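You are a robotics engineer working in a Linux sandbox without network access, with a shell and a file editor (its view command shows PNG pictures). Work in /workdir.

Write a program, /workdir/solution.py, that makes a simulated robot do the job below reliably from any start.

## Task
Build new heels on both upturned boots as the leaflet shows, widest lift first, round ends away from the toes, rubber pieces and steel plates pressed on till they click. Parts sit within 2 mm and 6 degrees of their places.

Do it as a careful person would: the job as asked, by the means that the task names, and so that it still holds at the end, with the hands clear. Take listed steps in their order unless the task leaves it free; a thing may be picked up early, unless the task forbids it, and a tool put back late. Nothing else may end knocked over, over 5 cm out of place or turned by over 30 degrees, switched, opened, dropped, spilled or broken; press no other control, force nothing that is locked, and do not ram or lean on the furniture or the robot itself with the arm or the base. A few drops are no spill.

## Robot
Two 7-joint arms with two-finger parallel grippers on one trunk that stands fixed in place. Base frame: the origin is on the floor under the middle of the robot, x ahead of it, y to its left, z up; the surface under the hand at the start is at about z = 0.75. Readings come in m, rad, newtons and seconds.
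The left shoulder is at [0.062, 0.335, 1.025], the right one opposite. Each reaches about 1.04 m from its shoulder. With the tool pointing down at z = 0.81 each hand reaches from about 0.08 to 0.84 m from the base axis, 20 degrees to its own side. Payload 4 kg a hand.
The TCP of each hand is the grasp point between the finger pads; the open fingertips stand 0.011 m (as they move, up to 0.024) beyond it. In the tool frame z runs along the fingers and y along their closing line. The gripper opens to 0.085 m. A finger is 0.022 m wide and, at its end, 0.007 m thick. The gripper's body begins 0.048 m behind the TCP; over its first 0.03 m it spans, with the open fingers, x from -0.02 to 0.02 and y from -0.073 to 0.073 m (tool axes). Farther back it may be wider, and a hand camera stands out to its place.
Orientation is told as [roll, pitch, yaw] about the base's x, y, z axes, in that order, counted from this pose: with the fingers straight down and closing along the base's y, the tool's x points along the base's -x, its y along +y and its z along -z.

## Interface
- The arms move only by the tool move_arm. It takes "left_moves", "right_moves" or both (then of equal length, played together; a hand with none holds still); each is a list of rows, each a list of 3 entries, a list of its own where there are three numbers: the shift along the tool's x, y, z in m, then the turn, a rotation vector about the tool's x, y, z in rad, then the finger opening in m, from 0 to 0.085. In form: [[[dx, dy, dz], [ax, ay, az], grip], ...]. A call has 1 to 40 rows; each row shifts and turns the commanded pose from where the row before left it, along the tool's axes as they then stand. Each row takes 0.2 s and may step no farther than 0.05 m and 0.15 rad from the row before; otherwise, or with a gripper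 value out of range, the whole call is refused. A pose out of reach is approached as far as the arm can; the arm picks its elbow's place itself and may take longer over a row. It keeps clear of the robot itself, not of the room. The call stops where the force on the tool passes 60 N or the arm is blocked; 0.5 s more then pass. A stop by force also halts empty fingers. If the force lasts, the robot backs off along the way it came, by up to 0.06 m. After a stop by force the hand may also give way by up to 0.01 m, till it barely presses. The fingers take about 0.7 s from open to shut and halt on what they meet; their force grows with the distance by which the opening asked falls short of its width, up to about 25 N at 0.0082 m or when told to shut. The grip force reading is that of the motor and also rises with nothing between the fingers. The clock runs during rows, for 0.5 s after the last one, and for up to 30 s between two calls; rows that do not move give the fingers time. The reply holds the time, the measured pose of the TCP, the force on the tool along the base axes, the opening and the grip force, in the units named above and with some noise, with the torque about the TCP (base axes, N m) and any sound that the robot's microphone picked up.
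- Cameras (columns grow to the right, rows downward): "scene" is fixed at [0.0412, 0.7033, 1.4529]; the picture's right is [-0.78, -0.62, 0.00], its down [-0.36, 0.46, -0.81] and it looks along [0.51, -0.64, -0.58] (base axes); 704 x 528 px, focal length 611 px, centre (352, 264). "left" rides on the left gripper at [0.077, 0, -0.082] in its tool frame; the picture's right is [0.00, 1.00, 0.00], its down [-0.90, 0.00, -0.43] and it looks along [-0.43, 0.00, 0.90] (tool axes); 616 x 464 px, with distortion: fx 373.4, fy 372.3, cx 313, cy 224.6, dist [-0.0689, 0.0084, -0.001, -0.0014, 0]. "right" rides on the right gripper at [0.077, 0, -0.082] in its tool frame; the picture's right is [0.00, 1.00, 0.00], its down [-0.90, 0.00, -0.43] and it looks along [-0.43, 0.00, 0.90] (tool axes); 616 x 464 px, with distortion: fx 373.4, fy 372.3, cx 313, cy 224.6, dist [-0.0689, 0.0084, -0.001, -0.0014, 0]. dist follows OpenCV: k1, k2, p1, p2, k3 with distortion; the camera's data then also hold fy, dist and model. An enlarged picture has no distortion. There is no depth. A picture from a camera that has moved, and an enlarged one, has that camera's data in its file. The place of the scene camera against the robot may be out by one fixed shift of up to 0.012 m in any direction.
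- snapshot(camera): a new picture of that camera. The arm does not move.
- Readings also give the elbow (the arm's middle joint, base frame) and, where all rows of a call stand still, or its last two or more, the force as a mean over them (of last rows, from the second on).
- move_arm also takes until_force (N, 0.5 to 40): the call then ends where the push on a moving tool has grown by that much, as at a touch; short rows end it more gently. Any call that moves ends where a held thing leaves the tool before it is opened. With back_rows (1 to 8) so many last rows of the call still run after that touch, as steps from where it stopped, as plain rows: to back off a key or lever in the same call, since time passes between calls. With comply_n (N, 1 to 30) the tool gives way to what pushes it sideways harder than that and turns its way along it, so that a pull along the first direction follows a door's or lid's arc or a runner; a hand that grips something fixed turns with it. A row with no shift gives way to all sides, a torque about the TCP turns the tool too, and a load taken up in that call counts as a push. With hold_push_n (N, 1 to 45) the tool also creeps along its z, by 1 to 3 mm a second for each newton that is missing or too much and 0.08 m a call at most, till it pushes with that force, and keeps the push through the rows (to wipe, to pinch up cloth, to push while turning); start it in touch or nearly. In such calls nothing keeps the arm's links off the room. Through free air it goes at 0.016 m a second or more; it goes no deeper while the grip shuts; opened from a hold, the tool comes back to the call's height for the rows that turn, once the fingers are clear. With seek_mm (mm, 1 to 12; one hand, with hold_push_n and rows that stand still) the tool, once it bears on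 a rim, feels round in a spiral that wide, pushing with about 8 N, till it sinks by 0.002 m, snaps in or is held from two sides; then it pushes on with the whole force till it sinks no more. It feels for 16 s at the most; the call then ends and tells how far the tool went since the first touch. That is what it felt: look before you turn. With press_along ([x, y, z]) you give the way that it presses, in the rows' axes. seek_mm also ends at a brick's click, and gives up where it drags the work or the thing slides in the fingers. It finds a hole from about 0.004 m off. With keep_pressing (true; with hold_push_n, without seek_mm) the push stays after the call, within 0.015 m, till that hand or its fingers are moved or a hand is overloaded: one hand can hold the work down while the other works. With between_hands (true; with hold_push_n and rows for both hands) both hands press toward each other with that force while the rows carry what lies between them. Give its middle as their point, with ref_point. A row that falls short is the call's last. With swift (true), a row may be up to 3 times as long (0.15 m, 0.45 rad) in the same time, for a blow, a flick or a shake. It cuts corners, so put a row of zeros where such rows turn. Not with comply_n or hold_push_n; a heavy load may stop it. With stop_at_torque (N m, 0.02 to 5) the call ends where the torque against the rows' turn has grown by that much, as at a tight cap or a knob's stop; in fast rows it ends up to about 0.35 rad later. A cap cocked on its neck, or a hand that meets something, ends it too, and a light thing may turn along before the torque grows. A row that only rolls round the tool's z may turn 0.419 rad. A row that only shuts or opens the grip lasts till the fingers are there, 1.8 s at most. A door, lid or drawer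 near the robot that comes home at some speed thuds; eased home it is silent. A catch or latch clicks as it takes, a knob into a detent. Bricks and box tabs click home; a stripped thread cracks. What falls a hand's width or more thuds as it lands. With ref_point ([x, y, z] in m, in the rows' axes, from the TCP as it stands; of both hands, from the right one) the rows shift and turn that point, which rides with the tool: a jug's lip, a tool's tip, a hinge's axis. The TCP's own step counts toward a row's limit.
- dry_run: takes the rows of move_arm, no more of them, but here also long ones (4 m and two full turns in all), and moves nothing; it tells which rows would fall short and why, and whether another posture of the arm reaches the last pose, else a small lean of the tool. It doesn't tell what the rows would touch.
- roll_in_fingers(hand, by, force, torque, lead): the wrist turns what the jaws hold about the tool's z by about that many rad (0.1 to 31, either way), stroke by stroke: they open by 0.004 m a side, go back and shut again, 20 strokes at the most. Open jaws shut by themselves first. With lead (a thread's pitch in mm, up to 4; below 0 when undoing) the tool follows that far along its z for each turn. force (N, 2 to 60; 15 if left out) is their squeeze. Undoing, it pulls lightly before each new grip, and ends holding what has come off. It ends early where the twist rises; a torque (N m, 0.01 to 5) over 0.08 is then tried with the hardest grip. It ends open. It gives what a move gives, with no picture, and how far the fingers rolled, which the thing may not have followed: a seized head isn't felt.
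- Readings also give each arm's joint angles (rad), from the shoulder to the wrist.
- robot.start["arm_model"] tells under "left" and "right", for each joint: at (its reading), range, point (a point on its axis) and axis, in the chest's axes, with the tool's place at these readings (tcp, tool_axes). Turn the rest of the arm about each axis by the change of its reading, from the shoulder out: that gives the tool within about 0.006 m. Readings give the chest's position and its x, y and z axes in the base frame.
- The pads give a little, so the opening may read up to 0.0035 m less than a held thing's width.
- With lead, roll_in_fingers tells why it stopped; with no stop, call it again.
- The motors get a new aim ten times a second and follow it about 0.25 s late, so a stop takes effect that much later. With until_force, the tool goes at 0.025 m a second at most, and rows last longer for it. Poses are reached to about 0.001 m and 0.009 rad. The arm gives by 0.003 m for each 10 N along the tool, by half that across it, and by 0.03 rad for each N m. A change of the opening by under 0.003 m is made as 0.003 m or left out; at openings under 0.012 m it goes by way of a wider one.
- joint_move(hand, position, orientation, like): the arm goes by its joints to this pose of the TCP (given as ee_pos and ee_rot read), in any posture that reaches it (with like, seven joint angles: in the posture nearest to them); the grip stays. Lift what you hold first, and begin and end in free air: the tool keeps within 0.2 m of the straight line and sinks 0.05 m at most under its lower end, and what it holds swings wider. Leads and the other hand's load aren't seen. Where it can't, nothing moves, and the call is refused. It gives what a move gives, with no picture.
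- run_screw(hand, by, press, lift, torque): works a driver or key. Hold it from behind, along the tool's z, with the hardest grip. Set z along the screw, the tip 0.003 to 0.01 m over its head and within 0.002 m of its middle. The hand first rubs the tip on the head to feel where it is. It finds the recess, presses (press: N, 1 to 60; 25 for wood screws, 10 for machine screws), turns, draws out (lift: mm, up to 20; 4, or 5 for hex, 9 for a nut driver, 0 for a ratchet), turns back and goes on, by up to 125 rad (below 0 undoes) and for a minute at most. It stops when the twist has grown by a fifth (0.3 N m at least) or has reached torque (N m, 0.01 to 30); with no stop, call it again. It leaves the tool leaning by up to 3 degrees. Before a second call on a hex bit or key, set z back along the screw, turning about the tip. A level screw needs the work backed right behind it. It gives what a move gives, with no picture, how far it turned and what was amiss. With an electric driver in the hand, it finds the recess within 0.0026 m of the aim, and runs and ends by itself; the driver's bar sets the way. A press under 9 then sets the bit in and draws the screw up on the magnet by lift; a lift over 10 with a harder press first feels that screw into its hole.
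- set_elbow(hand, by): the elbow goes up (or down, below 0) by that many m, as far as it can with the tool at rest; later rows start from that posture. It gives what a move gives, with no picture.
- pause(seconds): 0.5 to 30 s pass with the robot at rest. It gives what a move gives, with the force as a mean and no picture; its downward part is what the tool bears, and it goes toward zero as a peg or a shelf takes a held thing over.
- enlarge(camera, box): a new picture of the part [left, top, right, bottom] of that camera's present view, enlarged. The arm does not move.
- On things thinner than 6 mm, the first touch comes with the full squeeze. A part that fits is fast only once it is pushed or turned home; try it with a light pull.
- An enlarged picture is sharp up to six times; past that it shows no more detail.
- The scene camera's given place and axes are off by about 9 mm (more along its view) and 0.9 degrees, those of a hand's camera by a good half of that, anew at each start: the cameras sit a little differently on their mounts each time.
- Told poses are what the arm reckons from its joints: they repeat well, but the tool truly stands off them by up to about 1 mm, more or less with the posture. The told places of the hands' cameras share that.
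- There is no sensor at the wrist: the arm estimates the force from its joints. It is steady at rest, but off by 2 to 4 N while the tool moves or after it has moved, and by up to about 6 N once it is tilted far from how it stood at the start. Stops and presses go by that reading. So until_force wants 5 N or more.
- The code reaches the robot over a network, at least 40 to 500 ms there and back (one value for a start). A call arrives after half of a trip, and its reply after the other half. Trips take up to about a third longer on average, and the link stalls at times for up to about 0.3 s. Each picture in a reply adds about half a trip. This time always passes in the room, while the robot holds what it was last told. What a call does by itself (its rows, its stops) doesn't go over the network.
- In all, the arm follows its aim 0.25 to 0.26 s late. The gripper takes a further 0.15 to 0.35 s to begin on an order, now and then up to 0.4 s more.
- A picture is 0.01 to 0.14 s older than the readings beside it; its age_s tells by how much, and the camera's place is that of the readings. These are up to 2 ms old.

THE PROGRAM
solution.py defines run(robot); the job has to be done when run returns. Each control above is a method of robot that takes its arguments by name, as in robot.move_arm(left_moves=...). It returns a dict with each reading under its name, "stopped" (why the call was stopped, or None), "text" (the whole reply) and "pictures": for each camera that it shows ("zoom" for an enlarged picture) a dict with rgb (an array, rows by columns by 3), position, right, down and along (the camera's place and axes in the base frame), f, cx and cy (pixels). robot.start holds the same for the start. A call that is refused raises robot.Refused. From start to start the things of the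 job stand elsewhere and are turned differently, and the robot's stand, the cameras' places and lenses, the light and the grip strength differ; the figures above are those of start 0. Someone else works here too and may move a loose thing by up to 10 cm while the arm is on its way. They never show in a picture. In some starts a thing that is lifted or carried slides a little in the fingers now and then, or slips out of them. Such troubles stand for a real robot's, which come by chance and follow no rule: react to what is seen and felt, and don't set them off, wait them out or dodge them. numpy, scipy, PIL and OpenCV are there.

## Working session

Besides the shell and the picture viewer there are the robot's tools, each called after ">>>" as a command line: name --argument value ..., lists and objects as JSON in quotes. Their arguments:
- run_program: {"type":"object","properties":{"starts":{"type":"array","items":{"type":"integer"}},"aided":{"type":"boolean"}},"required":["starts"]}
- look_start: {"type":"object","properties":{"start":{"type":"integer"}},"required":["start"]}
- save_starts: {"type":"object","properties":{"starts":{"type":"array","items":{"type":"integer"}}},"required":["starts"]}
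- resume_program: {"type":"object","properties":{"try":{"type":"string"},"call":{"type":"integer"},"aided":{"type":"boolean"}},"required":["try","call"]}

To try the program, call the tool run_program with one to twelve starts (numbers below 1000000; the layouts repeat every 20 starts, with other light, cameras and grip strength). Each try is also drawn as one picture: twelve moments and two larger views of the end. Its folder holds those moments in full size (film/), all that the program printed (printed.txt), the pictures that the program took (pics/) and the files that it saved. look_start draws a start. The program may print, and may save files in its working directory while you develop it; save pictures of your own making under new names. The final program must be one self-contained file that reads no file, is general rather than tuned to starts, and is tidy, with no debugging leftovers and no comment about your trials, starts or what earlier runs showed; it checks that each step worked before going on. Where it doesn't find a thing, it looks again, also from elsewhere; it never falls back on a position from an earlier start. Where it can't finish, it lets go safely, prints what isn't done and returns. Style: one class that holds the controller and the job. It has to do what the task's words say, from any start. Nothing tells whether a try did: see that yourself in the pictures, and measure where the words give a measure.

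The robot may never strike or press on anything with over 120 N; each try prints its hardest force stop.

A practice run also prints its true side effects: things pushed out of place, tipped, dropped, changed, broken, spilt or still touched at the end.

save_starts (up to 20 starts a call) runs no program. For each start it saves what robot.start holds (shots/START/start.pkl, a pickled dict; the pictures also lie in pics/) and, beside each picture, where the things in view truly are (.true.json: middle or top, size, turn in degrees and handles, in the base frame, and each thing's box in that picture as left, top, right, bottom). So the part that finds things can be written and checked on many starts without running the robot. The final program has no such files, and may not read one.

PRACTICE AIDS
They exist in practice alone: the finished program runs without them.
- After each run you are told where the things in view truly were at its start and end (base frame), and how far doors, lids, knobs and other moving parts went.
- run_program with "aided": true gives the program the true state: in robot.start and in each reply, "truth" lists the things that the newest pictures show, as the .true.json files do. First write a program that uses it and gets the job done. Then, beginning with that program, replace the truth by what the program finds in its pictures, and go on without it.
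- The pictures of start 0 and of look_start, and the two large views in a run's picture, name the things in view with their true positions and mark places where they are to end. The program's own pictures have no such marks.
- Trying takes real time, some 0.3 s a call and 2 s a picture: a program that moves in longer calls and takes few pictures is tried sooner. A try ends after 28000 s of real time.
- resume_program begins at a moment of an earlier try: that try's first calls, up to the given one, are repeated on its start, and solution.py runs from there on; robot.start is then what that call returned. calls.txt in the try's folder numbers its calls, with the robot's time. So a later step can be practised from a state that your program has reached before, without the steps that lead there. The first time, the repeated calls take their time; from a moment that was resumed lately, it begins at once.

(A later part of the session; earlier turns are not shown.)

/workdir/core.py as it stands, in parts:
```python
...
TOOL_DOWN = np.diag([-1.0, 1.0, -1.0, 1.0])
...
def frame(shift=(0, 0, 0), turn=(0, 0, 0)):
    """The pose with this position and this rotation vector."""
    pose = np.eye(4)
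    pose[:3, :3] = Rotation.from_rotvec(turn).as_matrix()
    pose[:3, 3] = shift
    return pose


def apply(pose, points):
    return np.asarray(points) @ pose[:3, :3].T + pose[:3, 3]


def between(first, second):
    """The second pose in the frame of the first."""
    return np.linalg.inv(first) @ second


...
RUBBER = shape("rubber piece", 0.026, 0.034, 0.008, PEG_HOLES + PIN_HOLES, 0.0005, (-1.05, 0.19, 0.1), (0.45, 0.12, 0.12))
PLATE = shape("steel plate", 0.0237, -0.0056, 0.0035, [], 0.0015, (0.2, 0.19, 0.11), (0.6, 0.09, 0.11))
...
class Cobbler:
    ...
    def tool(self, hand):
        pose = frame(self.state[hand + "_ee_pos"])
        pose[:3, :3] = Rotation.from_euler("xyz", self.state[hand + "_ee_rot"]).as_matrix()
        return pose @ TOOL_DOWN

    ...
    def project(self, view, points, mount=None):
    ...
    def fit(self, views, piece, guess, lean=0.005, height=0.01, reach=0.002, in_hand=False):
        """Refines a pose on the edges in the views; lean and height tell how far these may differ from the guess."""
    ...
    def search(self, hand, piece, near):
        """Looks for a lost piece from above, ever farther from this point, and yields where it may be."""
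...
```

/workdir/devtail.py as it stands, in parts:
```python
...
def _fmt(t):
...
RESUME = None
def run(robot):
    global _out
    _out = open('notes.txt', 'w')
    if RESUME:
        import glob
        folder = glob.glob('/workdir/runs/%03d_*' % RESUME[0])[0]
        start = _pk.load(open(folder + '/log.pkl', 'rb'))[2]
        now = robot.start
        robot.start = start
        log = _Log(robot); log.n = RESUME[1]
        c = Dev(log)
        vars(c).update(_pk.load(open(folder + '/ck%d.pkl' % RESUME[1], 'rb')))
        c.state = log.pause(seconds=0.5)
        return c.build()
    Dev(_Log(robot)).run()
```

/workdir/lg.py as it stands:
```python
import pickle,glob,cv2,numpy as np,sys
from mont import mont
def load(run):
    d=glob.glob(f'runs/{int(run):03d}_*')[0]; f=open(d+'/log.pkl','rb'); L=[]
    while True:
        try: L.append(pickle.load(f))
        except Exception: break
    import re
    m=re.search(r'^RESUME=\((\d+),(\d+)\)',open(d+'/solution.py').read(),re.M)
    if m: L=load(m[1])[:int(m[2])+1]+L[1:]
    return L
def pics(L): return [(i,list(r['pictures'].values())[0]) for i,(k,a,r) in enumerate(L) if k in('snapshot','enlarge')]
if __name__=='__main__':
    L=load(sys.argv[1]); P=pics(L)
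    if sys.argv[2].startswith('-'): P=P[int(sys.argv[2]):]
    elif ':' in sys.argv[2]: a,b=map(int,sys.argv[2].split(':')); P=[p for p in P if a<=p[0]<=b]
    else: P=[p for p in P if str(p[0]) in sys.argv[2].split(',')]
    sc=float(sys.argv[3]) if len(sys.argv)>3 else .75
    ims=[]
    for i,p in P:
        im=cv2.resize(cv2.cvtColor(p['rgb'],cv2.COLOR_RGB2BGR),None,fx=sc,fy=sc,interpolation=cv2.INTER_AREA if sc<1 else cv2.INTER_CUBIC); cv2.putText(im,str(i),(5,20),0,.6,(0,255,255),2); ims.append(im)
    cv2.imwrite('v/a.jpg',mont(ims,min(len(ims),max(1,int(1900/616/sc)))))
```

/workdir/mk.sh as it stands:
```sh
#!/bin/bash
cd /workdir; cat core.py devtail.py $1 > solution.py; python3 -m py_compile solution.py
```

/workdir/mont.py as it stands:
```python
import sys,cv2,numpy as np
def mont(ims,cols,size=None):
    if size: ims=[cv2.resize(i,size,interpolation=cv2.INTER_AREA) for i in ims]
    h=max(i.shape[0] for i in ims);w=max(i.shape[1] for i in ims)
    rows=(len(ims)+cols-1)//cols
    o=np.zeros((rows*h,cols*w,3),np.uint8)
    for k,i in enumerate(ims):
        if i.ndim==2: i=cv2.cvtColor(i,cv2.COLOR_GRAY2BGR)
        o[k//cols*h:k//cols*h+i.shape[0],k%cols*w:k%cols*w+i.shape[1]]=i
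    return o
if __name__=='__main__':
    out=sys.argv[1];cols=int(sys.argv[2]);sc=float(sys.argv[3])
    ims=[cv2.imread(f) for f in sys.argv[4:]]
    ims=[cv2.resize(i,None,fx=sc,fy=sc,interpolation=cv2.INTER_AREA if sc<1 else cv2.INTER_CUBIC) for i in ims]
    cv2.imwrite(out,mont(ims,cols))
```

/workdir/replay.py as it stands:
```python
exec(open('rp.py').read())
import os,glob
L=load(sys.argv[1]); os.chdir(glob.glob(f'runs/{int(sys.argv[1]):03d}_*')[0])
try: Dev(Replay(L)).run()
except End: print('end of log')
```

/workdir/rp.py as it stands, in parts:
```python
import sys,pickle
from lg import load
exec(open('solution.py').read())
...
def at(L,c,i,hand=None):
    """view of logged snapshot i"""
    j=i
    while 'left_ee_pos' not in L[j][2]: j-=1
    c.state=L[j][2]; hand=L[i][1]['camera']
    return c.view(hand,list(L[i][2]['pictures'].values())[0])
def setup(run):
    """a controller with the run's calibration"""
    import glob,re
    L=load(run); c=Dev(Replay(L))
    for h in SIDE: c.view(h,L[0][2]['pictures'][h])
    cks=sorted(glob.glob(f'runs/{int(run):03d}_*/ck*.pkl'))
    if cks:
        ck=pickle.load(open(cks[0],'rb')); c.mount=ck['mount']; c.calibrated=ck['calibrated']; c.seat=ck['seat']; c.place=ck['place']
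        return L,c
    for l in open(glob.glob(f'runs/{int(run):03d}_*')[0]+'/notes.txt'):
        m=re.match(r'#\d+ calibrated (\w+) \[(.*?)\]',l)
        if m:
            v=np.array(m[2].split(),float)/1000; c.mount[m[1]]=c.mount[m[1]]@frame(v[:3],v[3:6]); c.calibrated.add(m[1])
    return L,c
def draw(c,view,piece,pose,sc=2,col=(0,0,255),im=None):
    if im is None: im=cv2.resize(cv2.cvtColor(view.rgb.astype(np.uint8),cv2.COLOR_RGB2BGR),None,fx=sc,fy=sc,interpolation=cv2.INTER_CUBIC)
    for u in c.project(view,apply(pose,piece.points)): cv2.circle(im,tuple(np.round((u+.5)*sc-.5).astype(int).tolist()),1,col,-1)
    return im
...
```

```bash
cd /workdir; head -150 runs/011_start0/notes.txt | cut -c1-220
```

```text
#17 calibrated left [-0.02 -7.48 4.44 0.27 -4.80 -8.76] 19 0.4009
#17 homes <345.8 198.6 774.5 | 0.0 0.0 6.2> <345.4 294.5 775.0 | 0.0 0.0 0.4> <446.5 199.9 774.8 | 0.0 0.0 -5.7> <446.0 295.1 776.6 | 0.0 0.0 0.3> <562.2 247.5 772.2 | 0.0 0.0 0.6>
#33 calibrated right [0.81 3.77 3.01 -7.87 -4.15 -2.97] 20 0.3243
#33 homes <346.0 -169.5 774.5 | 0.0 0.0 -5.9> <346.0 -265.3 774.6 | 0.0 0.0 -0.1> <446.4 -170.2 774.6 | 0.0 0.0 6.0> <446.4 -265.1 776.6 | 0.0 0.0 0.1> <562.0 -217.0 772.1 | 0.0 0.0 0.2>
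#37 boots <465.1 77.0 922.6 | 0.0 0.0 -0.2> <465.6 -47.9 922.4 | 0.0 0.0 0.8> <501.1 -47.5 922.2 | 0.0 0.0 -179.6>
#37 checkpoint
#40 measured left wide lift q1.00 s1.00 c0.98 <346.8 199.8 775.2 | -0.0 -0.0 6.2>
#44 measured left wide lift q1.00 s1.00 c0.92 <346.8 199.9 775.2 | -0.0 0.0 6.4>
#45 gripped 0.0592 <10.2 -0.4 -9.6 | 0.3 -0.2 180.0>
#48 held left wide lift q0.95 s1.00 c0.85 <346.4 199.9 804.9 | -1.1 0.9 6.3> <11.1 -0.5 -9.7 | -0.9 0.7 179.9> 0.0040
#51 held left wide lift q0.96 s1.00 c0.81 <415.4 76.2 982.0 | 0.1 -0.6 0.1> <10.9 -0.5 -9.5 | -1.0 0.2 180.0> 0.0042
#51 below left heel seat q0.99 s1.00 c0.96 <467.0 77.2 923.3 | 0.0 0.0 0.3> <1.9 0.2 0.7 | 0.0 0.0 0.5>
#54 held left wide lift q0.90 s1.00 c0.79 <467.4 77.6 957.5 | 0.0 -0.3 0.0> <10.7 -0.5 -9.3 | -0.9 0.1 179.9> 0.0044
#55 aimed <0.3 0.3 27.3 | 0.0 -0.3 -0.1>
#56 lowered <0.0 0.2 3.7 | -0.4 0.1 0.2> [-1.20 -2.30 2.70] False
#61 result left wide lift q0.84 s1.00 c0.89 <467.2 77.3 929.1 | 0.0 0.1 0.5> <0.1 0.1 -0.3 | 0.0 0.1 0.2>
#62 checkpoint
#65 measured right wide lift q1.00 s1.00 c0.98 <346.9 -169.6 775.1 | 0.0 -0.0 -5.9>
#69 measured right wide lift q1.00 s1.00 c0.96 <346.7 -169.5 775.3 | -0.0 -0.0 -5.9>
#70 gripped 0.0588 <11.1 -0.2 -9.4 | -0.0 0.1 179.9>
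#73 held right wide lift q0.93 s1.00 c0.88 <346.3 -169.3 805.0 | -0.7 0.4 -5.9> <11.6 -0.1 -9.7 | -0.7 0.6 180.0> 0.0039
#76 held right wide lift q0.98 s1.00 c0.94 <417.1 -49.2 981.8 | 0.0 -0.4 0.4> <11.4 -0.1 -9.5 | -0.7 0.2 -180.0> 0.0041
#76 below right heel seat q0.99 s1.00 c0.98 <467.1 -47.0 923.2 | 0.0 -0.0 0.0> <1.4 0.8 0.9 | 0.0 -0.0 -0.8>
#79 held right wide lift q0.98 s1.00 c0.97 <466.8 -46.3 956.7 | 0.0 0.3 0.4> <11.5 -0.1 -9.6 | -0.7 0.3 180.0> 0.0041
#85 aimed <0.2 0.8 26.9 | 0.0 0.3 -0.1>
#86 lowered <-0.3 -0.4 3.4 | -0.1 -0.4 -0.0> [-0.90 1.10 1.20] False
#91 result right wide lift q0.89 s1.00 c0.98 <467.5 -47.2 929.4 | 0.0 -0.1 -0.6> <0.5 -0.1 0.1 | 0.0 -0.1 -0.6>
#92 checkpoint
#95 measured left medium lift q1.00 s1.00 c0.95 <346.6 295.0 775.2 | -0.0 0.1 0.4>
#100 measured left medium lift q1.00 s1.00 c0.89 <347.0 295.2 775.6 | -0.0 0.3 0.4>
#101 gripped 0.0560 <11.0 0.0 -10.0 | -0.0 0.3 180.0>
#104 held left medium lift q0.95 s1.00 c0.89 <346.1 295.6 805.9 | 1.9 0.6 1.0> <11.6 -0.2 -9.6 | 1.9 0.6 -179.5> 0.0052
#107 held left medium lift q0.96 s1.00 c0.96 <417.2 76.5 983.1 | 0.2 0.0 0.3> <11.5 -0.2 -9.5 | 1.9 0.4 -179.4> 0.0053
#107 below left wide lift q0.81 s1.00 c0.97 <467.4 77.6 929.3 | -0.0 0.0 0.7> <0.3 0.4 5.9 | -0.0 0.0 0.4>
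#110 held left medium lift q0.94 s1.00 c0.97 <466.8 77.2 957.4 | -0.1 -0.2 0.1> <11.4 -0.2 -9.4 | 1.9 0.4 -179.5> 0.0054
#112 aimed <-0.2 -0.1 20.8 | -0.1 -0.2 -0.1>
#113 lowered <0.1 -0.1 4.6 | 0.3 0.1 -0.1> [-2.20 -0.90 2.00] False
#118 result left medium lift q0.93 s1.00 c0.95 <467.4 77.5 935.5 | -0.0 0.1 0.6> <0.4 0.3 0.2 | -0.0 0.1 0.3>
#119 checkpoint
#122 measured right medium lift q1.00 s1.00 c0.94 <346.4 -265.1 774.8 | -0.0 0.1 -0.0>
#126 measured right medium lift q1.00 s1.00 c0.97 <346.6 -265.1 775.2 | 0.0 0.2 0.1>
#127 gripped 0.0560 <10.9 0.1 -9.8 | 0.0 0.1 -179.9>
#130 held right medium lift q0.95 s1.00 c0.95 <346.4 -264.8 804.5 | 1.0 0.3 0.0> <11.3 -0.0 -10.0 | 0.8 0.4 -179.9> 0.0044
#133 held right medium lift q1.00 s1.00 c0.91 <417.1 -46.1 983.5 | -0.0 -0.1 -0.1> <11.3 -0.0 -9.9 | 0.9 0.4 -179.9> 0.0044
#133 below right wide lift q0.84 s1.00 c0.97 <467.3 -47.0 929.4 | 0.0 -0.0 -0.6> <0.3 0.0 6.1 | 0.0 -0.0 -0.6>
#136 held right medium lift q0.98 s1.00 c0.92 <466.7 -47.0 956.5 | -0.0 -0.2 -0.1> <11.2 -0.0 -9.8 | 0.9 0.4 -179.9> 0.0045
#136 aimed <-0.4 0.0 21.2 | -0.0 -0.2 -0.1>
#137 lowered <-0.1 0.1 3.7 | 0.3 0.1 0.3> [1.00 0.20 2.60] False
#142 result right medium lift q0.91 s1.00 c0.92 <466.7 -47.1 935.5 | -0.0 0.0 0.4> <-0.3 -0.0 0.3 | -0.0 0.0 0.4>
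#143 checkpoint
#146 measured left narrow lift q1.00 s1.00 c0.94 <446.6 200.2 775.0 | 0.0 0.0 -5.8>
#150 measured left narrow lift q1.00 s1.00 c0.91 <446.9 200.4 775.3 | 0.0 0.2 -5.7>
#151 gripped 0.0532 <10.2 -0.4 -10.6 | 0.2 0.0 -180.0>
#154 held left narrow lift q0.98 s1.00 c0.76 <446.9 200.5 804.9 | -0.1 0.4 -5.7> <10.4 -0.4 -10.8 | 0.1 0.3 -180.0> 0.0037
#157 held left narrow lift q0.97 s1.00 c0.84 <416.5 77.3 982.8 | -0.3 -0.0 0.3> <10.4 -0.4 -10.7 | 0.1 0.3 -179.9> 0.0038
#157 below left medium lift q0.95 s1.00 c0.95 <467.0 77.7 935.5 | -0.0 -0.0 0.6> <0.0 0.5 12.2 | -0.0 -0.0 0.3>
#160 held left narrow lift q0.98 s1.00 c0.84 <467.6 77.2 958.3 | 0.2 0.1 0.2> <10.3 -0.4 -10.6 | 0.2 0.2 -179.9> 0.0039
#161 aimed <0.3 0.2 14.5 | 0.2 0.1 -0.1>
#162 lowered <-0.6 -0.5 3.4 | 0.2 0.1 -0.1> [-0.30 0.20 1.80] False
#167 result left narrow lift q0.85 s1.00 c0.86 <466.6 77.6 941.0 | -0.0 0.0 0.9> <-0.4 0.4 -0.3 | -0.0 0.0 0.6>
#168 checkpoint
#171 measured right narrow lift q1.00 s1.00 c0.95 <446.4 -170.6 774.9 | 0.0 0.0 6.0>
#175 measured right narrow lift q1.00 s1.00 c0.96 <446.5 -170.2 775.0 | -0.0 0.1 5.9>
#176 gripped 0.0532 <10.4 -0.9 -11.1 | -0.3 -0.1 -179.9>
#179 held right narrow lift q0.96 s1.00 c0.94 <446.7 -170.7 805.7 | -2.2 0.4 5.7> <10.8 -0.2 -10.6 | -2.4 0.2 179.9> 0.0050
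#182 held right narrow lift q0.99 s1.00 c0.91 <416.3 -47.1 982.1 | -0.1 -0.2 0.1> <10.7 -0.2 -10.4 | -2.5 0.2 180.0> 0.0052
#182 below right medium lift q0.94 s1.00 c0.90 <466.9 -46.8 935.4 | -0.0 0.1 0.3> <-0.2 0.2 12.1 | -0.0 0.1 0.3>
#185 held right narrow lift q1.00 s1.00 c0.94 <466.6 -47.4 957.5 | -0.1 -0.2 0.2> <10.7 -0.2 -10.4 | -2.5 0.2 180.0> 0.0052
#190 aimed <0.3 -0.3 14.7 | 0.1 0.1 -0.1>
#191 lowered <-0.5 -0.2 4.6 | -0.2 -0.0 -0.2> [-0.80 -0.10 2.30] False
#196 result right narrow lift q0.81 s1.00 c0.99 <466.9 -46.7 941.3 | 0.0 0.0 -0.1> <-0.2 0.3 0.0 | 0.0 0.0 -0.1>
#197 checkpoint
#200 measured left rubber piece q0.97 s1.00 c0.91 <446.8 295.0 777.0 | 0.0 0.0 0.4>
#204 measured left rubber piece q0.99 s1.00 c0.90 <446.9 295.2 777.4 | -0.0 0.1 0.4>
#205 gripped 0.0484 <10.9 -0.8 -12.9 | -0.3 -0.1 179.9>
#208 held left rubber piece q0.89 s1.00 c0.97 <447.3 295.5 807.4 | -1.3 0.5 0.8> <11.1 -0.5 -12.8 | -1.6 0.3 -179.7> 0.0013
#211 held left rubber piece q0.89 s1.00 c0.88 <415.9 76.6 983.0 | 0.8 -2.2 -0.1> <11.0 -0.4 -14.1 | -0.6 -1.8 -179.6> 0.0002
#211 below left narrow lift q0.81 s1.00 c0.97 <467.8 77.5 942.2 | 0.0 -0.1 0.4> <0.8 0.2 18.9 | 0.0 -0.1 0.1>
#214 held left rubber piece q0.87 s1.00 c0.91 <466.8 77.7 960.4 | 0.2 -0.0 0.2> <11.0 -0.4 -13.5 | -0.6 -1.7 -179.7> 0.0002
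#216 aimed <0.2 -0.3 9.0 | 0.2 -0.0 -0.0>
#217 lowered <0.2 -0.2 1.5 | 0.1 -0.0 -0.1> [-2.00 -0.10 3.50] False
#222 result left rubber piece q0.83 s1.00 c0.77 <467.2 76.9 950.7 | 0.0 0.1 0.3> <0.1 -0.3 1.3 | 0.0 0.1 0.1>
#227 pressed <-0.8 0.0 0.1 | 0.1 0.2 0.0> [-0.50 -0.50 2.40] 0.0192 True
#231 result left rubber piece q0.83 s1.00 c0.88 <466.8 77.0 949.4 | -0.0 0.1 0.1> <-0.3 -0.2 0.1 | -0.0 0.1 -0.1>
#232 checkpoint
#235 measured right rubber piece q1.00 s1.00 c0.91 <446.7 -265.0 777.1 | -0.0 -0.0 -0.0>
#239 measured right rubber piece q1.00 s1.00 c0.89 <446.6 -265.0 777.3 | -0.0 -0.0 0.0>
#240 gripped 0.0484 <10.8 -0.2 -12.6 | 0.3 0.3 179.8>
#243 held right rubber piece q0.93 s1.00 c0.97 <446.6 -265.0 807.2 | -0.1 0.0 0.3> <11.0 -0.1 -12.6 | 0.2 0.3 -179.9> 0.0009
#246 held right rubber piece q0.95 s1.00 c0.96 <417.8 -47.5 982.2 | 0.1 -4.7 -0.2> <11.2 -0.1 -16.0 | 0.1 -4.4 -179.9> -0.0008
#246 below right narrow lift q0.75 s1.00 c0.99 <467.3 -46.9 941.7 | 0.0 -0.0 0.1> <0.2 0.1 18.4 | 0.0 -0.0 0.1>
#249 held right rubber piece q0.91 s1.00 c0.91 <466.9 -46.8 959.7 | -0.0 0.3 0.0> <11.3 -0.1 -15.4 | 0.1 -4.3 -179.9> -0.0010
#250 aimed <0.1 -0.1 9.2 | -0.0 0.3 0.0>
#251 lowered <-0.1 0.1 1.7 | -0.1 -0.0 0.0> [-1.20 0.90 2.70] False
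#256 result right rubber piece q0.94 s1.00 c0.96 <467.0 -47.0 950.8 | -0.0 0.0 -0.1> <-0.0 0.0 1.5 | -0.0 0.0 -0.1>
#261 pressed <0.0 -0.7 0.3 | 0.4 -0.1 0.1> [-0.40 1.30 0.50] 0.0200 True
#265 result right rubber piece q0.95 s1.00 c0.93 <466.5 -46.9 949.4 | -0.0 0.0 -0.6> <-0.6 0.2 0.2 | -0.0 0.0 -0.6>
#266 checkpoint
#269 plate free steel plate q0.96 s1.00 c0.99 <560.4 249.1 775.0 | 0.0 -0.0 0.3>
#269 measured left steel plate q0.94 s1.00 c0.99 <560.4 247.8 772.2 | -0.0 -0.0 0.2>
#273 plate free steel plate q0.94 s1.00 c0.96 <560.3 248.8 774.0 | 0.0 -0.0 0.6>
#273 measured left steel plate q0.81 s1.00 c0.96 <560.4 247.5 772.2 | -0.0 -0.0 0.6>
#274 gripped 0.0184 <-0.5 14.7 -19.9 | -0.0 0.1 90.6>
#277 held left steel plate q0.92 s1.00 c0.85 <559.6 245.4 800.5 | -1.4 -0.4 0.2> <1.9 14.4 -21.0 | -1.4 -0.4 90.2> 0.0000
#280 held left steel plate q0.91 s1.00 c0.94 <466.4 27.3 986.7 | 0.3 0.5 -0.0> <1.4 14.4 -20.5 | -1.0 0.3 90.0> 0.0006
#280 below left rubber piece q0.74 s1.00 c0.97 <465.2 78.0 949.7 | 0.0 -0.0 0.2> <-1.9 0.8 26.3 | 0.0 -0.0 -0.1>
#283 held left steel plate q0.91 s1.00 c0.97 <465.3 78.2 961.4 | -0.1 0.3 0.3> <1.5 14.4 -20.7 | -1.0 0.4 90.0> 0.0005
#284 aimed <0.2 0.1 8.6 | 0.2 -0.1 0.2>
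#285 lowered <0.4 -0.2 3.6 | -0.1 -0.1 0.1> [-0.40 0.00 2.10] False
#288 held left steel plate q0.92 s1.00 c0.97 <464.9 78.2 961.4 | -0.4 -0.1 -0.2> <1.7 14.4 -20.9 | -1.4 0.4 90.0> 0.0003
#288 aimed <-0.2 0.3 8.6 | -0.4 -0.1 -0.4>
#289 lowered <-0.1 0.3 3.4 | -0.0 0.2 0.1> [-0.80 -0.40 3.50] False
#292 held left steel plate q0.92 s1.00 c0.98 <465.1 77.9 961.3 | -0.2 0.1 0.3> <1.7 14.4 -20.9 | -1.5 0.4 90.0> 0.0003
#298 aimed <-0.0 1.5 8.1 | 0.1 -0.1 -0.3>
#299 lowered <0.4 1.1 3.5 | -0.0 -0.1 -0.2> [0.00 0.20 2.40] False
#302 held left steel plate q0.91 s1.00 c0.99 <464.8 78.0 961.5 | -0.0 0.2 0.3> <1.6 14.4 -20.8 | -1.3 0.4 90.0> 0.0004
#305 aimed <0.2 -0.6 8.5 | -0.0 0.2 0.2>
#306 lowered <0.6 -0.5 3.6 | 0.3 -0.3 0.1> [-1.00 0.20 2.50] False
#309 held left steel plate q0.94 s1.00 c0.92 <464.9 77.4 961.7 | -0.2 0.2 -0.1> <1.7 14.4 -20.8 | -1.5 0.4 90.0> 0.0004
#315 aimed <1.6 -0.5 7.6 | 0.3 0.3 0.2>
#316 lowered <1.3 -0.3 3.4 | -0.6 -0.2 0.2> [-1.10 0.20 1.50] False
#319 held left steel plate q0.92 s1.00 c0.93 <465.3 77.7 961.6 | -0.3 -0.1 -0.2> <1.8 14.5 -20.9 | -2.1 0.2 90.0> 0.0004
#320 aimed <-1.0 0.3 8.6 | -0.2 -0.2 -0.4>
#321 lowered <-0.4 0.4 3.1 | 0.1 0.2 0.1> [-1.10 0.60 2.00] False
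#326 result left steel plate q0.70 s1.00 c0.75 <468.0 75.8 948.1 | -0.0 0.0 0.9> <2.8 -2.2 -4.7 | -0.0 0.0 0.7>
#329 result left steel plate q0.75 s1.00 c0.79 <467.9 79.2 948.5 | -0.0 0.0 1.1> <2.7 1.3 -4.3 | -0.0 0.0 0.9>
#329 TROUBLE the left steel plate does not sit on the heel
#331 checkpoint
#334 measured left steel plate q0.94 s1.00 c0.77 <467.1 81.0 949.1 | -0.4 32.9 0.7>
#338 measured left steel plate q0.96 s1.00 c0.76 <467.4 75.7 945.6 | 0.1 28.6 1.2>
#338 TROUBLE the left steel plate is no longer between the fingers
#340 checkpoint
#343 measured left steel plate q0.92 s1.00 c0.84 <467.1 80.3 948.6 | -0.5 31.5 0.7>
#347 measured left steel plate q0.85 s1.00 c0.77 <467.5 75.7 945.6 | 0.0 28.7 1.1>
#347 TROUBLE the left steel plate is no longer between the fingers
#349 checkpoint
#352 measured left steel plate q0.91 s1.00 c0.79 <467.0 80.3 948.9 | -0.8 31.6 0.6>
#356 measured left steel plate q0.89 s1.00 c0.75 <467.5 75.5 945.3 | 0.0 28.9 1.0>
#356 TROUBLE the left steel plate is no longer between the fingers
#358 checkpoint
#361 measured left steel plate q0.94 s1.00 c0.80 <467.1 80.5 949.4 | -0.2 32.9 0.8>
#366 measured left steel plate q0.92 s1.00 c0.78 <467.2 75.7 945.4 | 0.1 28.9 1.1>
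#366 TROUBLE the left steel plate is no longer between the fingers
#368 checkpoint
#371 measured left steel plate q0.94 s1.00 c0.81 <466.8 80.2 948.8 | -0.6 32.4 0.8>
#375 measured left steel plate q0.91 s1.00 c0.77 <467.2 75.8 945.3 | 0.1 29.2 1.0>
#375 TROUBLE the left steel plate is no longer between the fingers
#377 checkpoint
#380 measured left steel plate q0.92 s1.00 c0.80 <467.1 80.5 948.8 | -0.0 31.6 1.0>
#384 measured left steel plate q0.89 s1.00 c0.75 <467.7 75.6 945.3 | -0.3 29.2 0.9>
```

```bash
cd /workdir && grep -n -A45 "measured left rubber" runs/011_start1/notes.txt | head -70| cut -c1-220; sed -i "s/glob.glob(f'runs\/{int(run):03d}_\*')\[0\]/folder(run)/" lg.py rp.py; python3 - <<'EOF'
s=open('lg.py').read()
s=s.replace("def load(run):","""def folder(run):
    a,_,b=str(run).partition('.')
    return glob.glob(f'runs/{int(a):03d}_start{b or "*"}')[0]
def load(run):""")
open('lg.py','w').write(s)
s=open('rp.py').read()
s=s.replace("from lg import load","from lg import load,folder,pics").replace("glob.glob(f'runs/{int(run):03d}_*/ck*.pkl')","glob.glob(folder(run)+'/ck*.pkl')")
open('rp.py','w').write(s)
s=open('replay.py').read()
s=s.replace("glob.glob(f'runs/{int(sys.argv[1]):03d}_*')[0]","'/tmp'")
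open('replay.py','w').write(s)
s=open('devtail.py').read()
s=s.replace("glob.glob('/workdir/runs/%03d_*' % RESUME[0])[0]","'/workdir/runs/' + RESUME[0]")
open('devtail.py','w').write(s)
s=open('lg.py').read()
s=s.replace("""m=re.search(r'^RESUME=\\((\\d+),(\\d+)\\)'""","""m=re.search(r'^RESUME=\\("(\\d+)_start(\\d+)",(\\d+)\\)'""").replace("L=load(m[1])[:int(m[2])+1]","L=load(m[1]+'.'+m[2])[:int(m[3])+1]")
open('lg.py','w').write(s)
EOF
grep -n RESUME lg.py
```

```text
73:#203 measured left rubber piece q1.00 s1.00 c0.83 <546.8 294.2 777.7 | -0.0 -0.1 -0.2>
74:#207 measured left rubber piece q1.00 s1.00 c0.80 <547.5 294.2 778.2 | -0.0 -0.2 -0.2>
75-#208 gripped 0.0481 <10.1 0.4 -11.9 | 0.0 0.4 179.8>
76-#211 held left rubber piece q0.87 s1.00 c0.93 <547.1 294.3 807.7 | 1.2 0.4 -0.2> <10.6 0.4 -11.7 | 1.2 0.9 179.9> 0.0022
77-#214 held left rubber piece q0.88 s1.00 c0.88 <517.3 76.5 984.8 | 0.0 0.3 -0.1> <10.6 0.4 -11.7 | 1.4 1.0 179.8> 0.0023
78-#214 below left narrow lift q0.69 s1.00 c0.97 <567.8 75.8 941.8 | -0.0 0.0 -0.8> <0.8 -0.4 18.3 | -0.0 0.0 -0.8>
79-#217 held left rubber piece q0.91 s1.00 c0.86 <566.8 76.3 959.9 | -0.6 -0.6 0.2> <10.5 0.5 -10.9 | 0.8 0.7 -180.0> 0.0022
80-#223 aimed <-0.1 -0.1 8.6 | -0.2 -0.4 -0.3>
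81-#224 lowered <0.2 -0.1 2.3 | -0.1 0.3 -0.0> [0.50 -0.30 0.90] False
82-#229 result left rubber piece q0.91 s1.00 c0.91 <567.2 76.1 951.1 | -0.0 -0.1 -0.2> <0.1 -0.1 1.7 | -0.0 -0.1 -0.2>
83-#234 pressed <0.7 0.2 -0.3 | -0.1 0.3 -0.0> [0.50 -0.50 3.20] 0.0199 True
84-#238 result left rubber piece q0.85 s1.00 c0.91 <567.0 76.1 950.1 | -0.0 -0.1 -0.8> <-0.0 -0.1 0.7 | -0.0 -0.1 -0.8>
85-#239 checkpoint
86-#242 measured right rubber piece q0.99 s1.00 c0.91 <545.7 -265.0 778.0 | -0.0 -0.1 -0.2>
87-#246 measured right rubber piece q1.00 s1.00 c0.84 <546.1 -265.0 778.4 | -0.1 -0.0 -0.2>
88-#247 gripped 0.0481 <10.5 -0.1 -12.0 | 0.5 0.2 -179.8>
89-#250 held right rubber piece q0.93 s1.00 c0.89 <545.3 -264.3 808.7 | 0.8 0.7 -0.3> <11.1 -0.6 -12.0 | 1.3 0.9 -179.9> 0.0020
90-#253 held right rubber piece q0.90 s1.00 c0.92 <516.4 -47.6 985.0 | 0.4 0.3 -0.3> <11.1 -0.6 -11.8 | 1.4 1.1 -179.9> 0.0022
91-#253 below right narrow lift q0.83 s1.00 c0.95 <566.9 -47.9 941.9 | -0.0 0.0 -0.2> <0.2 -0.3 18.1 | -0.0 0.0 0.1>
92-#256 held right rubber piece q0.91 s1.00 c0.89 <567.1 -47.9 960.6 | 0.1 -0.2 -0.3> <11.0 -0.6 -11.0 | 1.4 1.1 -180.0> 0.0023
93-#261 aimed <0.1 -0.5 8.8 | 0.1 -0.1 -0.0>
94-#262 lowered <0.0 0.5 2.0 | -0.1 -0.1 -0.0> [0.40 -0.30 1.70] False
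95-#267 result right rubber piece q0.91 s1.00 c0.91 <566.6 -47.3 951.4 | -0.0 -0.1 -0.2> <-0.1 0.3 1.6 | -0.0 -0.1 0.1>
96-#272 pressed <0.1 -0.3 0.8 | 0.2 0.1 0.0> [0.90 0.00 1.90] 0.0199 True
97-#276 result right rubber piece q0.87 s1.00 c0.94 <566.6 -47.4 950.4 | -0.0 -0.0 -0.2> <-0.1 0.2 0.6 | -0.0 -0.0 0.1>
98-#277 checkpoint
99-#280 plate free steel plate q0.91 s1.00 c0.93 <661.9 248.4 775.8 | 0.0 -0.0 -0.6>
100-#280 measured left steel plate q0.96 s1.00 c0.93 <661.8 247.1 772.6 | -0.0 -0.0 -0.7>
101-#284 plate free steel plate q0.96 s1.00 c0.86 <662.0 247.9 774.8 | -0.0 -0.0 0.0>
102-#284 measured left steel plate q0.87 s1.00 c0.86 <662.0 246.7 772.6 | 0.0 -0.0 0.0>
103-#285 gripped 0.0188 <-0.2 15.3 -19.5 | -0.1 -0.0 90.8>
104-#288 held left steel plate q0.85 s1.00 c0.75 <661.9 245.7 801.4 | -0.2 -0.0 -0.5> <1.5 15.3 -20.4 | -0.4 -0.2 90.3> 0.0008
105-#291 held left steel plate q0.96 s1.00 c0.90 <566.7 25.2 985.8 | -1.1 0.2 -1.0> <2.7 15.1 -22.1 | -1.3 0.1 89.1> -0.0007
106-#291 below left rubber piece q0.81 s1.00 c0.97 <566.4 77.3 949.9 | -0.0 -0.0 -0.5> <-0.6 1.0 26.4 | -0.0 -0.0 -0.5>
107-#294 held left steel plate q0.89 s1.00 c0.90 <566.6 77.4 961.6 | 0.1 -0.4 -0.5> <2.9 15.1 -22.4 | -1.5 -0.4 89.2> -0.0011
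108-#294 aimed <0.2 0.1 8.6 | 0.1 -0.4 -0.0>
109-#295 lowered <0.4 -0.2 2.1 | -0.3 0.0 -0.1> [-0.70 0.10 1.00] False
110-#300 result left steel plate q0.79 s1.00 c0.75 <570.3 76.9 950.5 | -0.0 0.0 0.9> <3.9 -0.4 -2.5 | -0.0 0.0 1.4>
111-#303 result left steel plate q0.72 s1.00 c0.82 <570.7 79.3 949.1 | -0.0 0.0 1.0> <4.3 2.1 -3.9 | -0.0 0.0 1.5>
112-#303 TROUBLE the left steel plate does not sit on the heel
113-#305 checkpoint
114-#308 measured left steel plate q0.92 s1.00 c0.85 <569.2 80.3 948.8 | 0.1 35.1 1.1>
115-#312 measured left steel plate q0.89 s1.00 c0.94 <569.5 82.7 952.5 | -5.2 23.3 -1.3>
116-#313 gripped 0.0055 <-1.3 10.2 -32.6 | -5.3 24.2 87.2>
117-#313 TROUBLE the fingers did not close well on the left steel plate
118-#315 checkpoint
119-#318 measured left steel plate q0.91 s1.00 c0.35 <565.4 84.2 960.0 | -11.1 8.3 0.2>
12:    m=re.search(r'^RESUME=\("(\d+)_start(\d+)",(\d+)\)',open(d+'/solution.py').read(),re.M)
```

```bash
cd /workdir && ls -l --time-style=full-iso runs/011_start0/ runs/011_start1 | awk '{print $7,$9}' | sort | head -70; python3 lg.py 11.0 277,280,283,326,329,334 1.0
```

```text
 
 
 
 
 
00:00:00.000000000 calls.txt
00:00:00.000000000 calls.txt
00:00:00.000000000 film.png
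00:00:00.000000000 film.png
00:54:40.714573185 solution.py
00:54:41.604244902 solution.py
00:56:15.266479180 ck37.pkl
00:56:18.569492123 ck37.pkl
00:57:28.013409754 ck62.pkl
00:57:36.459477710 ck62.pkl
00:58:57.800085832 ck92.pkl
00:59:01.178760680 ck89.pkl
01:00:12.864580778 ck119.pkl
01:00:30.145639338 ck118.pkl
01:01:30.838344830 ck143.pkl
01:02:17.592715993 ck150.pkl
01:03:00.515457275 ck168.pkl
01:03:58.963152631 ck175.pkl
01:05:00.656499954 ck197.pkl
01:05:45.073600936 ck200.pkl
01:07:49.783822743 ck232.pkl
01:08:57.748677372 ck239.pkl
01:10:47.896583687 ck266.pkl
01:12:17.829282234 ck277.pkl
01:14:08.287112373 ck305.pkl
01:14:52.607451401 ck315.pkl
01:15:04.256091167 ck331.pkl
01:15:27.879067138 ck340.pkl
01:15:29.447676095 ck325.pkl
01:15:50.263909184 ck349.pkl
01:16:03.398464251 ck335.pkl
01:16:12.501885219 ck358.pkl
01:16:25.253164549 ck344.pkl
01:16:35.462066500 ck368.pkl
01:16:57.043464294 ck377.pkl
01:17:09.548189569 ck354.pkl
01:17:19.500599385 ck386.pkl
01:17:34.797075004 pics
01:17:35.601293848 notes.txt
01:17:41.665294070 log.pkl
01:17:41.673294070 printed.txt
01:17:51.717555415 ck364.pkl
01:18:25.673295678 film
01:21:55.304534876 pics
01:22:07.217303775 notes.txt
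01:22:13.095999806 log.pkl
01:22:13.097303990 printed.txt
01:23:18.193306369 film
```

View /workdir/v/a.jpg

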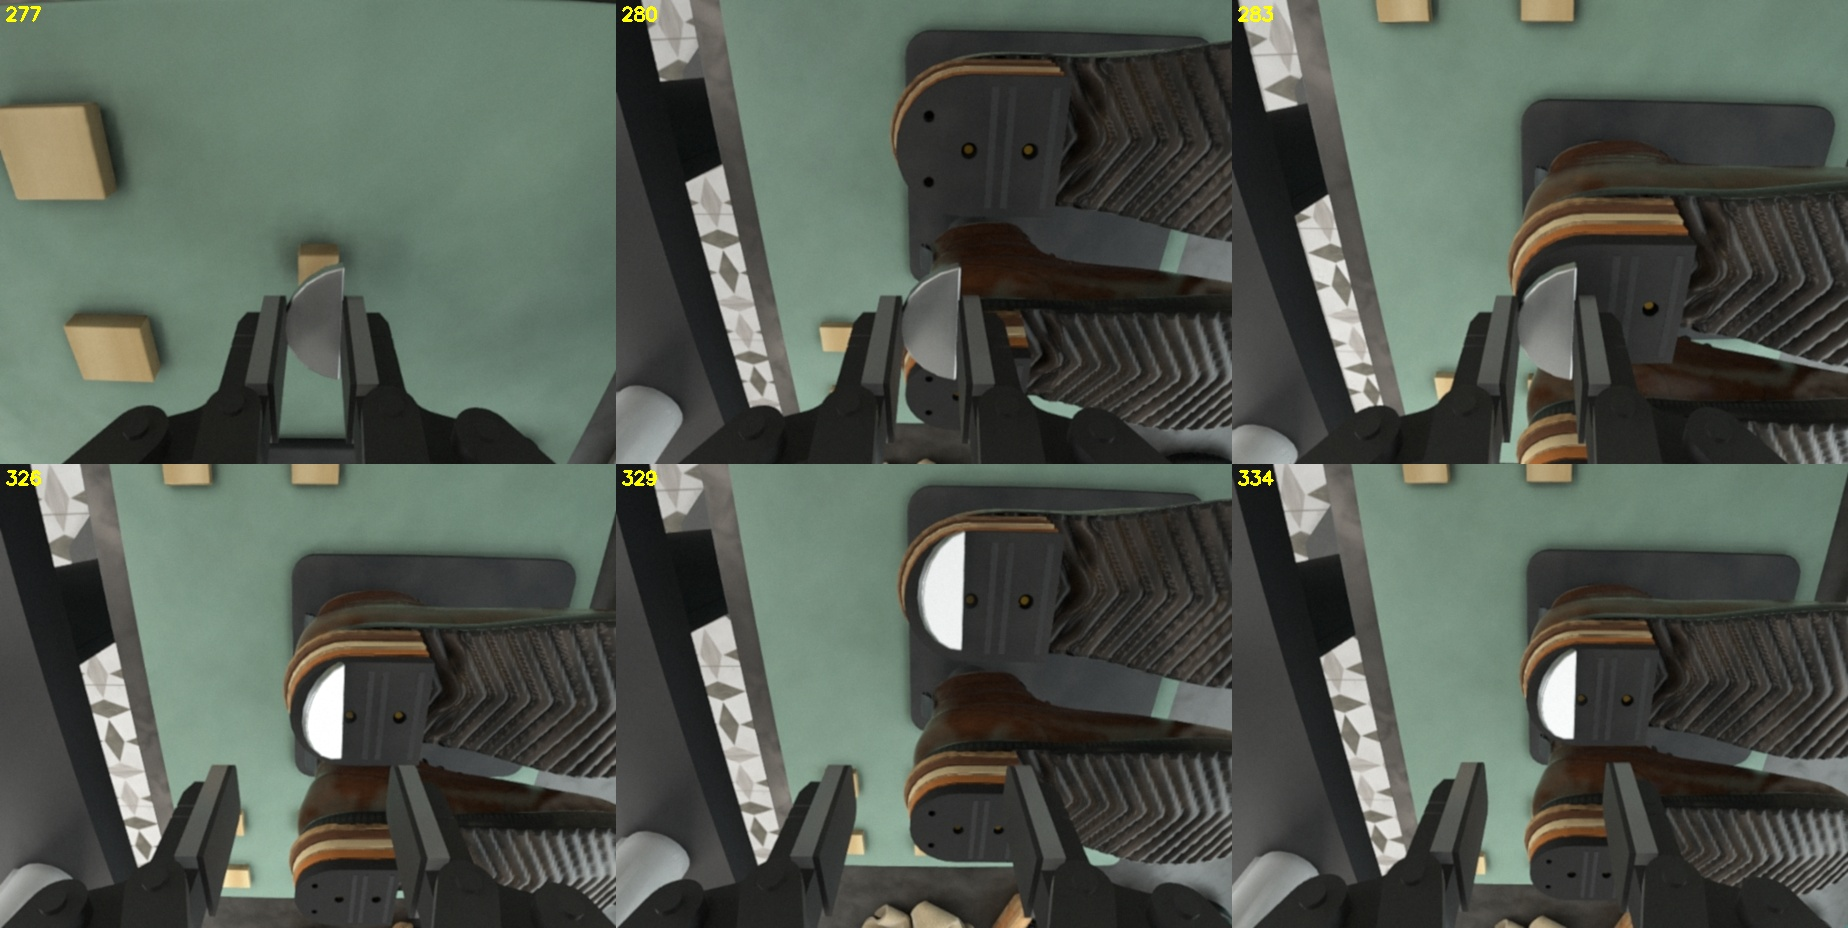

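```bash
cd /workdir && cat > t.py <<'EOF'
exec(open('rp.py').read())
from mont import mont
L,c=setup('11.0')
ims=[]
def crop(im,v,P,sc,w=450,h=450):
    u=(c.project(v,P[None])[0]*sc).astype(int); im=cv2.copyMakeBorder(im,600,600,600,600,0); return im[u[1]+600-h:u[1]+600+h,u[0]+600-w:u[0]+600+w]
hold=TOOL_DOWN@frame((-0.0005,0.0147,-0.0199),(0,0,np.pi/2))
for i in (273,277,280,283):
    v=at(L,c,i)
    if i==273: f=c.fit([v],PLATE,frame((0.5604,0.2475,0.7722)),height=1e-5); g=f
    else:
        f=c.fit([v],PLATE,v.tool@hold,lean=(0.2,0.04),reach=0.003,in_hand=True)
        g=c.fit([v],PLATE,v.tool@hold,height=1e-5,reach=0.003,in_hand=True)
    print(i,_fmt(f),_fmt(between(TOOL_DOWN,between(v.tool,f.pose))),_fmt(g),_fmt(between(TOOL_DOWN,between(v.tool,g.pose))))
    im=draw(c,v,PLATE,f.pose,6); im=draw(c,v,PLATE,g.pose,6,(0,255,0),im)
    if i>=280:
        v.held=(PLATE,hold)
        r=c.fit([v],RUBBER,frame((0.4652,0.078,0.9494)),height=0.001); print(_fmt(r)); im=draw(c,v,RUBBER,r.pose,6,(255,255,0),im)
    ims.append(crop(im,v,apply(f.pose,PLATE.middle),6))
cv2.imwrite('v/a.jpg',mont(ims,2))
EOF
python3 t.py
```

```text
273 steel plate q0.81 s1.00 c0.96 <560.4 247.6 772.2 | -0.0 -0.0 0.6> <-0.6 15.2 -19.4 | -0.0 0.1 90.6> steel plate q0.81 s1.00 c0.96 <560.4 247.6 772.2 | -0.0 -0.0 0.6> <-0.6 15.2 -19.4 | -0.0 0.1 90.6>
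277 steel plate q0.85 s1.00 c0.85 <559.7 246.2 800.6 | -3.5 -0.2 0.1> <1.0 14.5 -20.9 | -3.5 -0.2 90.1> steel plate q0.72 s1.00 c0.84 <559.5 247.6 801.6 | -0.0 -0.0 0.2> <-0.3 14.3 -19.9 | -0.0 -0.0 90.2>
280 steel plate q0.91 s1.00 c0.94 <466.4 28.7 987.6 | -1.0 0.4 -0.2> <0.0 14.3 -19.7 | -2.3 0.2 89.8> steel plate q0.60 s1.00 c0.94 <466.3 29.0 987.4 | 1.3 0.2 -0.4> <-0.2 14.2 -19.9 | -0.0 -0.0 89.6>
rubber piece q0.75 s1.00 c0.97 <465.2 78.0 949.7 | 0.0 -0.0 0.2>
283 steel plate q0.89 s1.00 c0.97 <465.3 78.9 961.4 | -2.3 0.1 0.1> <0.8 14.4 -20.7 | -3.2 0.2 89.9> steel plate q0.66 s1.00 c0.97 <465.1 80.0 962.2 | 0.9 -0.1 0.2> <-0.4 14.3 -19.9 | 0.0 -0.0 89.9>
rubber piece q0.92 s0.41 c0.89 <466.0 77.5 949.5 | -0.0 -0.0 0.1>
```

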